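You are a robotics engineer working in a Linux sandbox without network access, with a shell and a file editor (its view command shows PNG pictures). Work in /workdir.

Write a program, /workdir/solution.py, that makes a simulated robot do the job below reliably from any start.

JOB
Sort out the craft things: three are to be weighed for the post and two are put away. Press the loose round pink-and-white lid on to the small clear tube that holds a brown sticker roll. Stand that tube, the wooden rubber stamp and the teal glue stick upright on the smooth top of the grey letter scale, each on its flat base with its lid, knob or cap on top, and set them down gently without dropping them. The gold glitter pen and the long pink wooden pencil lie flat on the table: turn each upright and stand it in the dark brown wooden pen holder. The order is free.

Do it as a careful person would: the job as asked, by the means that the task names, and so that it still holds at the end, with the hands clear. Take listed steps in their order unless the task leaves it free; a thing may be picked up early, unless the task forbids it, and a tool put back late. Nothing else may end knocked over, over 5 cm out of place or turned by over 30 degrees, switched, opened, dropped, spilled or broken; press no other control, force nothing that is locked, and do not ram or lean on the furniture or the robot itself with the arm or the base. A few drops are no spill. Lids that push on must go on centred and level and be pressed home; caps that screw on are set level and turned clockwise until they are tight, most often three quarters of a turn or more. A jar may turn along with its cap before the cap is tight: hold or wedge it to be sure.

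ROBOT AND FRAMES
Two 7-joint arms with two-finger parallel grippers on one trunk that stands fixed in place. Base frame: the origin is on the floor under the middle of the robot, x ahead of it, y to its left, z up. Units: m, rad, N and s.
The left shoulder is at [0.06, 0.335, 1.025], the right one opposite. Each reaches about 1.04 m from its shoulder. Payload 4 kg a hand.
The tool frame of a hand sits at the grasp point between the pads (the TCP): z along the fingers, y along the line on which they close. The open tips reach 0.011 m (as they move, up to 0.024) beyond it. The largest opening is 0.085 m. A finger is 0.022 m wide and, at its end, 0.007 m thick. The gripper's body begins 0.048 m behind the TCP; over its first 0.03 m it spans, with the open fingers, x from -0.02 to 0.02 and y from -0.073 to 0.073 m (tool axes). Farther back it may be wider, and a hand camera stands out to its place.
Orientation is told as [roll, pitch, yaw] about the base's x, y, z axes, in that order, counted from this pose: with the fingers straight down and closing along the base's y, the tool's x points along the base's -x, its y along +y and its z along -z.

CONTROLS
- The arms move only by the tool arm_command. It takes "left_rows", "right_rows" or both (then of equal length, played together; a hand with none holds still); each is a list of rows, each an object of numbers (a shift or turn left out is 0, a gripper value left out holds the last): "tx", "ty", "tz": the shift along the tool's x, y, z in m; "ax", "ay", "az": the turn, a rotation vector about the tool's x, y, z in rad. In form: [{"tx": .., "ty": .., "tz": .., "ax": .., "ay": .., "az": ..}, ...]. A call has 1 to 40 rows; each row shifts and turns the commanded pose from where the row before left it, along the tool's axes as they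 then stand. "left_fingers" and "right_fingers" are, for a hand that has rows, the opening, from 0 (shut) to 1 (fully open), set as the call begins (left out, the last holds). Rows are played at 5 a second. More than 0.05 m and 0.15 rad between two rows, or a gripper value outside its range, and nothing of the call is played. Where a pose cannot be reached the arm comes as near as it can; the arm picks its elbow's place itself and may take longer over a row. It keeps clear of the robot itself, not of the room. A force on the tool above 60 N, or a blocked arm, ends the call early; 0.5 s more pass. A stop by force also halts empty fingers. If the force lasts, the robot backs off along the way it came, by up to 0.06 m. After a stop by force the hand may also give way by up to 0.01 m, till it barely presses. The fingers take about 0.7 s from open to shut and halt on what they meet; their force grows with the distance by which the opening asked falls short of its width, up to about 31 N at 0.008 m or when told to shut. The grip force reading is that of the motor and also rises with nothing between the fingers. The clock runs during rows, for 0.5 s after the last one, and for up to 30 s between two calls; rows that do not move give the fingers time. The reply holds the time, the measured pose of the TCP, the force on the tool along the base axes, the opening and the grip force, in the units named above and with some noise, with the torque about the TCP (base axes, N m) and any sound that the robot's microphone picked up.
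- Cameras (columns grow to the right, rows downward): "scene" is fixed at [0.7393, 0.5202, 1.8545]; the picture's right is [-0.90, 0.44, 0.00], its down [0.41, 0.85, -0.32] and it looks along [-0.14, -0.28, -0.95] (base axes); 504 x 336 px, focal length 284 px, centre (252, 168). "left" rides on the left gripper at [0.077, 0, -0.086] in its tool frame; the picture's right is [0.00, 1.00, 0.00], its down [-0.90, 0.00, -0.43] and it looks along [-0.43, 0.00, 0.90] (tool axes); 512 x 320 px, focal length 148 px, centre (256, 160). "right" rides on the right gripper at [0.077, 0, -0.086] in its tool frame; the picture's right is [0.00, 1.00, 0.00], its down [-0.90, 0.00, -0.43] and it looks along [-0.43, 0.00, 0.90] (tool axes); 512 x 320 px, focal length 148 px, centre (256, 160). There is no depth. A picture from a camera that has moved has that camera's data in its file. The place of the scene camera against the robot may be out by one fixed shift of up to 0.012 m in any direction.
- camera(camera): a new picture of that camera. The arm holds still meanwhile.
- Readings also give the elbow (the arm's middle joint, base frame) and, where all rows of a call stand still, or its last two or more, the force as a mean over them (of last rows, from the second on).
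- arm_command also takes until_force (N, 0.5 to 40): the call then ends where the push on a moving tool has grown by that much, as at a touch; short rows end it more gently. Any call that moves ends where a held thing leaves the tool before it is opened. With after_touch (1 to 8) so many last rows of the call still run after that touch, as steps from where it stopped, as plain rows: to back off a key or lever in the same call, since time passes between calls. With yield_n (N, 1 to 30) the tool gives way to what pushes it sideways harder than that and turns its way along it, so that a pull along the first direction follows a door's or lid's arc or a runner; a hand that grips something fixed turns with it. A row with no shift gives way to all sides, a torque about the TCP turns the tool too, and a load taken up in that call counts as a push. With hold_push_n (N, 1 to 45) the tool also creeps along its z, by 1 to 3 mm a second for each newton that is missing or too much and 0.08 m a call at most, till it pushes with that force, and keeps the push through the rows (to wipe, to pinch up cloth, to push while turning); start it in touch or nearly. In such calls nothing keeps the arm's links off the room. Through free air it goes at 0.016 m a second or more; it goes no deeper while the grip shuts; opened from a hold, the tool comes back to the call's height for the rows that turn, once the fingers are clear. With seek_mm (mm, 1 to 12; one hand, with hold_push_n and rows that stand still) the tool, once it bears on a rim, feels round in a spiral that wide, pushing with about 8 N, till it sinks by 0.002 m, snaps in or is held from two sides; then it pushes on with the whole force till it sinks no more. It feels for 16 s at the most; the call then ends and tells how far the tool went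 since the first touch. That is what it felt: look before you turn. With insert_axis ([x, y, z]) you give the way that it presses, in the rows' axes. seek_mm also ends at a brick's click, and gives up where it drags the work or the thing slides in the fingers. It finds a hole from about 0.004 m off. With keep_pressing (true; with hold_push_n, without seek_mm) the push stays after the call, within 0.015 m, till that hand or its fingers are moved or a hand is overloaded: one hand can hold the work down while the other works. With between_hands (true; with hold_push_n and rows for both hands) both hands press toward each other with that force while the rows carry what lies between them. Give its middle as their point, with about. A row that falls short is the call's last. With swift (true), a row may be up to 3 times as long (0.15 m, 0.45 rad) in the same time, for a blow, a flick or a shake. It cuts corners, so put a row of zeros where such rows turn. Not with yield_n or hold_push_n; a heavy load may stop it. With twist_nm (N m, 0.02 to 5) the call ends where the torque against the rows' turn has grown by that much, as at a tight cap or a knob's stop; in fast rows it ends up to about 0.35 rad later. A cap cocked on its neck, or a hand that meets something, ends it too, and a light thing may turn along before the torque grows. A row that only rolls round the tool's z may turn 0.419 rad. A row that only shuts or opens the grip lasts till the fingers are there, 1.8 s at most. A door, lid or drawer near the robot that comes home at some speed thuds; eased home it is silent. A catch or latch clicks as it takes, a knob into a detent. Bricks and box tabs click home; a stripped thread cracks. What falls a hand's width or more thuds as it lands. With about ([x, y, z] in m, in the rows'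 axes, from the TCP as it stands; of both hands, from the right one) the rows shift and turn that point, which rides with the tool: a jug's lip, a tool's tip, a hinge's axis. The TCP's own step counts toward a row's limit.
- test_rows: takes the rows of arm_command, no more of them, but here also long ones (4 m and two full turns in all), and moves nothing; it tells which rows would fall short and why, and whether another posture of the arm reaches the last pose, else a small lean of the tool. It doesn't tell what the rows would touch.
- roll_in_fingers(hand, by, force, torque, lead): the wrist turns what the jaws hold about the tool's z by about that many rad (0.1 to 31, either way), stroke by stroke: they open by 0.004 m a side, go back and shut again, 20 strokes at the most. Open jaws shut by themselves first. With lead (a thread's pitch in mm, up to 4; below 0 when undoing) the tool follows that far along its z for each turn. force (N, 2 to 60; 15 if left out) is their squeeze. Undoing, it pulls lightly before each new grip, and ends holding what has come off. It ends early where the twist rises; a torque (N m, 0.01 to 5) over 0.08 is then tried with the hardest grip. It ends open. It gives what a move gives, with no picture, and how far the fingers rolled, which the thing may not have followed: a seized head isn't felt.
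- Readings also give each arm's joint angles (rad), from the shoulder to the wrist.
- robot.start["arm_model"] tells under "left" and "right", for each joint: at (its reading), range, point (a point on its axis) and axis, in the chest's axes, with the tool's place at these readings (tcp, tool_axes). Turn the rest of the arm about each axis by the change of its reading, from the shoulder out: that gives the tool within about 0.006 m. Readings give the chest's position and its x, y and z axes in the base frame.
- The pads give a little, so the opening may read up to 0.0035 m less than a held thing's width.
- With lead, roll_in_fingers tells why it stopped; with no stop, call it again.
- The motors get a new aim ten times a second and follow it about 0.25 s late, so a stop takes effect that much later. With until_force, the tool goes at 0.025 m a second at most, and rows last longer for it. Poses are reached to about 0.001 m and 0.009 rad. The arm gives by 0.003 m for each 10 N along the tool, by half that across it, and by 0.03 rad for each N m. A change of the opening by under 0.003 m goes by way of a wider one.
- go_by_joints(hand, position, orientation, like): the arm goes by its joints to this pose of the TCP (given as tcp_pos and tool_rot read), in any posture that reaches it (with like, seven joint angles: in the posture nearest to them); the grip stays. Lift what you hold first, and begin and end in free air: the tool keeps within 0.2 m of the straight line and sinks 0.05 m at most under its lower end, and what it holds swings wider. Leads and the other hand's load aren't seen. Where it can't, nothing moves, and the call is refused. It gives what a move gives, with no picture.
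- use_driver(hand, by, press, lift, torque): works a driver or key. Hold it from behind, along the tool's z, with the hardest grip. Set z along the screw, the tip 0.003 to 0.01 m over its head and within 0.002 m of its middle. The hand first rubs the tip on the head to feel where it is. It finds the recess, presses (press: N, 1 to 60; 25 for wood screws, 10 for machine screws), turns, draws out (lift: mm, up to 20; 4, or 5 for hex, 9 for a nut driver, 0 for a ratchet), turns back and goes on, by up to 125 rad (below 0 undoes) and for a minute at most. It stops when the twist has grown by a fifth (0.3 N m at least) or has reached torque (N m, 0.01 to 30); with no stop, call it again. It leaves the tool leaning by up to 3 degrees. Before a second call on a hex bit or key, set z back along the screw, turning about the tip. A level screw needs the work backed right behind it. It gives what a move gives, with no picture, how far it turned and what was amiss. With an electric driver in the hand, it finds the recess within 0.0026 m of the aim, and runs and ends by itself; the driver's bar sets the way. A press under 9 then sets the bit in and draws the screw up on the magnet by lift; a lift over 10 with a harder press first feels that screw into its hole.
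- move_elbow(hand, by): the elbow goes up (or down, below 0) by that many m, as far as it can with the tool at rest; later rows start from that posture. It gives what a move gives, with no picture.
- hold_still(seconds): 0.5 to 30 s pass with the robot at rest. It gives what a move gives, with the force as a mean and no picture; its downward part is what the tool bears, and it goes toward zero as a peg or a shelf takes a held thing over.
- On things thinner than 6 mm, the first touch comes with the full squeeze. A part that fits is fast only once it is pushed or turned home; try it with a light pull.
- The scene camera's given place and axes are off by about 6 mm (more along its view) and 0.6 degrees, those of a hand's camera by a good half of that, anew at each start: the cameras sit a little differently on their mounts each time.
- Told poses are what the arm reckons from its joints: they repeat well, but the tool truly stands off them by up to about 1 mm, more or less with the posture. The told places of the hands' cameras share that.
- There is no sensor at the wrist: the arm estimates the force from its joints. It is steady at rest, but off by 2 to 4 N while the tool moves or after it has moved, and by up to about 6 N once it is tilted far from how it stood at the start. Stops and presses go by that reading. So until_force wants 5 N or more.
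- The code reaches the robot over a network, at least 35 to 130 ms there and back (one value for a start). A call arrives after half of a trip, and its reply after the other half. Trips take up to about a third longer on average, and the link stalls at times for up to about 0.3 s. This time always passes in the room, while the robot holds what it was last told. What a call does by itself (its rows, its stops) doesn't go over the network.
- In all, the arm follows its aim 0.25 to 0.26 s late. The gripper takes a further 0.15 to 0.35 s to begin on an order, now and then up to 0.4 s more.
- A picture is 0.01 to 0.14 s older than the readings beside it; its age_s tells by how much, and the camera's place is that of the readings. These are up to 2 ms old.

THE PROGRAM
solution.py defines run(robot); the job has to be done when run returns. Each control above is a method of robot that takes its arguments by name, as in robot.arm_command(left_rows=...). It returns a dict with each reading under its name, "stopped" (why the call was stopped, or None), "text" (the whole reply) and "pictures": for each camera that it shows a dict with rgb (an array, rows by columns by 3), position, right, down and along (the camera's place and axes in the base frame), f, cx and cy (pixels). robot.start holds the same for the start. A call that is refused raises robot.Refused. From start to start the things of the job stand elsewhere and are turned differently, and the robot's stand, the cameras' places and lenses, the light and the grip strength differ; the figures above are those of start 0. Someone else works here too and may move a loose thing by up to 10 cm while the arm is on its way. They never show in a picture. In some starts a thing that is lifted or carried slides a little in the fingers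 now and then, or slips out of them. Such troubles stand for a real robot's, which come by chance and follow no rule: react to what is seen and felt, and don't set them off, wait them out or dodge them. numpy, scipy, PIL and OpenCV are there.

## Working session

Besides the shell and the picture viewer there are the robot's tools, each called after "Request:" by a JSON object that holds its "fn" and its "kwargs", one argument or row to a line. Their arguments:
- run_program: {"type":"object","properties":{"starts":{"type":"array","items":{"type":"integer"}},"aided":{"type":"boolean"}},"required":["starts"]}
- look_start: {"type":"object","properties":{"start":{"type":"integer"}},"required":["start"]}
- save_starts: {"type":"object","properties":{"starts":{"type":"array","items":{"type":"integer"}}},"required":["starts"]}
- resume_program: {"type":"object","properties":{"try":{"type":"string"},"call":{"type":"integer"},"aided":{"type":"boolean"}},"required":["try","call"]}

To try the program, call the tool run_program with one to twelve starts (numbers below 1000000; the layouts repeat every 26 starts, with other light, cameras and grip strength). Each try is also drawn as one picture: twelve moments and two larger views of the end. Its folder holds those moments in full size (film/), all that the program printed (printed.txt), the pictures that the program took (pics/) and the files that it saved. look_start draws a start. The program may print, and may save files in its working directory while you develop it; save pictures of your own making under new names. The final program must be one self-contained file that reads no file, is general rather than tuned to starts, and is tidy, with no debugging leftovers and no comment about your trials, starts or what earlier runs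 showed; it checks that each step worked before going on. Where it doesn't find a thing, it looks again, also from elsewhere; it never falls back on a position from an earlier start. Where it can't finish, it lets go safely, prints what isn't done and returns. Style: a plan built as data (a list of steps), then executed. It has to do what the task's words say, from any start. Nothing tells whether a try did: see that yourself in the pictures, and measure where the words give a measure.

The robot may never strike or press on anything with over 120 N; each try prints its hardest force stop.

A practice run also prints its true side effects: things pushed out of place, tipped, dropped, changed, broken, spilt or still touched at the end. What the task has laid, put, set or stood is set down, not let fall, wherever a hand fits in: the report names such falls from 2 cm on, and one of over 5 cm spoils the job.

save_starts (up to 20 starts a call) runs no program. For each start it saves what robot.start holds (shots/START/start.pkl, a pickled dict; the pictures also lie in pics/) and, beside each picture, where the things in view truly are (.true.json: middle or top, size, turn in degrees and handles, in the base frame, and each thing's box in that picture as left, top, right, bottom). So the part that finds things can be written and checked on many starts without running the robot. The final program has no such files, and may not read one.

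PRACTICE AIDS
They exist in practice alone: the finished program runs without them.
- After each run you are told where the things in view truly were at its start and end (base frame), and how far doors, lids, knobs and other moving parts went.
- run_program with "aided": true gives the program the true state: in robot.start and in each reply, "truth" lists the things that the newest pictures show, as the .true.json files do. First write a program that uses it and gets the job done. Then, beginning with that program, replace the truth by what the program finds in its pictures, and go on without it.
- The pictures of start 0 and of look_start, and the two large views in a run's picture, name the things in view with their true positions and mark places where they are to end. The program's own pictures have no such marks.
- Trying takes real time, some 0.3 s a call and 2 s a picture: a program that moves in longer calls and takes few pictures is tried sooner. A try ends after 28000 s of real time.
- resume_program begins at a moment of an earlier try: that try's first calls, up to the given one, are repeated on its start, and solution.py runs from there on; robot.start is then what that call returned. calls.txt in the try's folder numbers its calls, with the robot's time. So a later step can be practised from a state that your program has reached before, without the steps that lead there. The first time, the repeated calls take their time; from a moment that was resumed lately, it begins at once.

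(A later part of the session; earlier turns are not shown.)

View /workdir/dev/v.png

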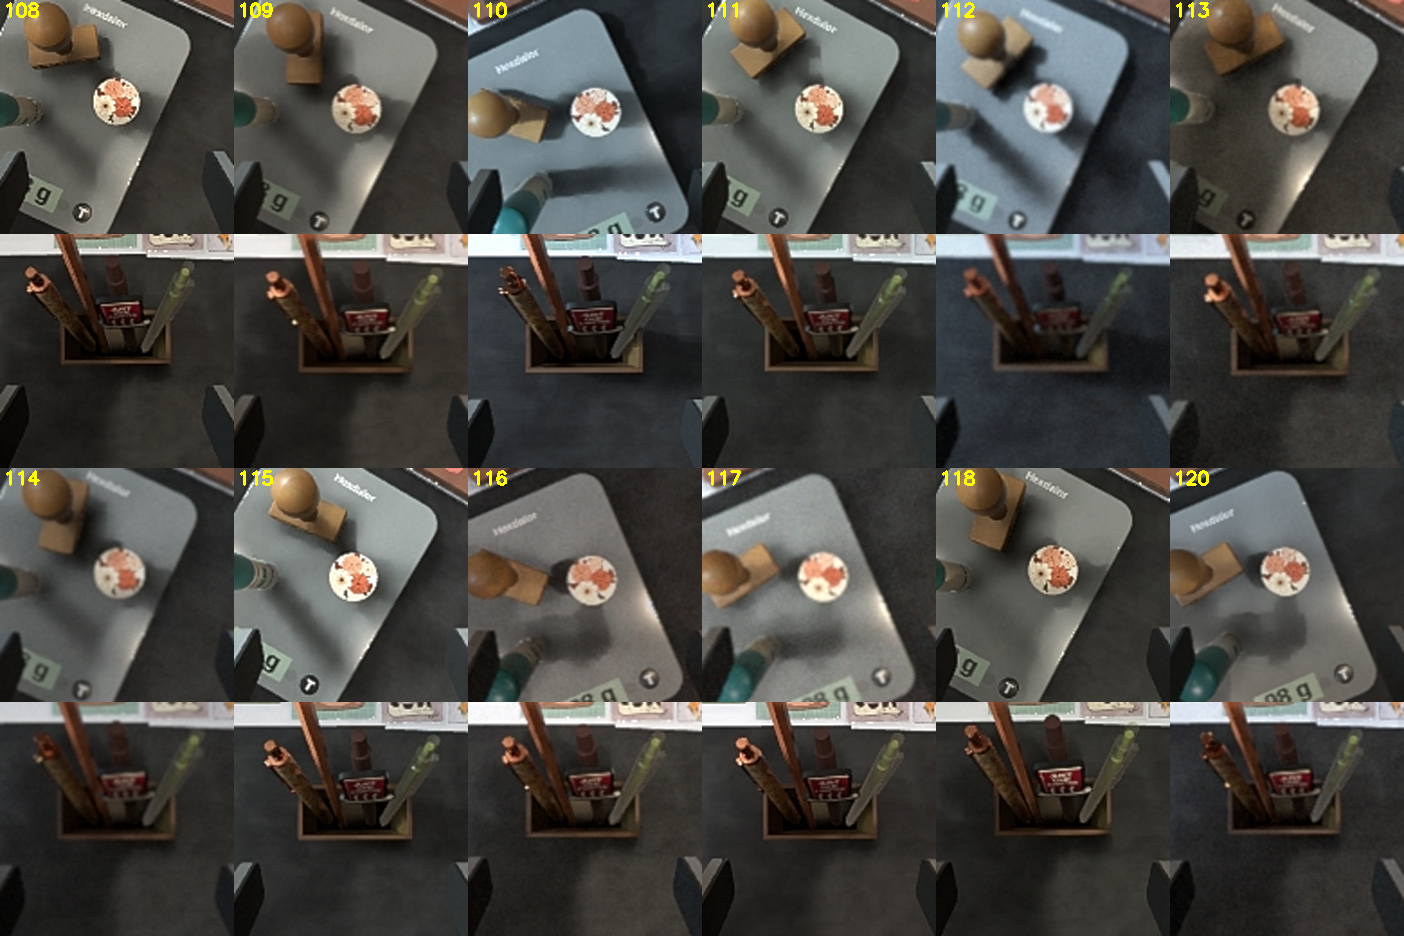

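View /workdir/dev/v2.png

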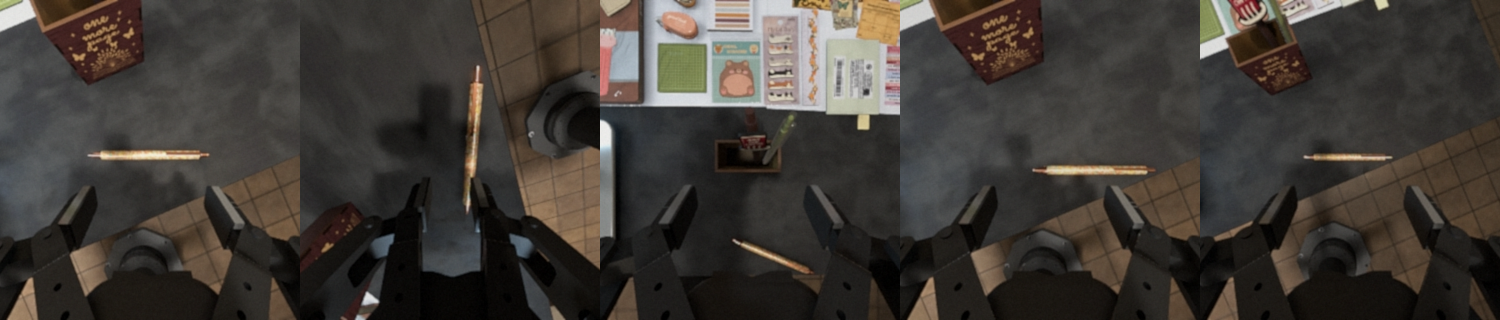

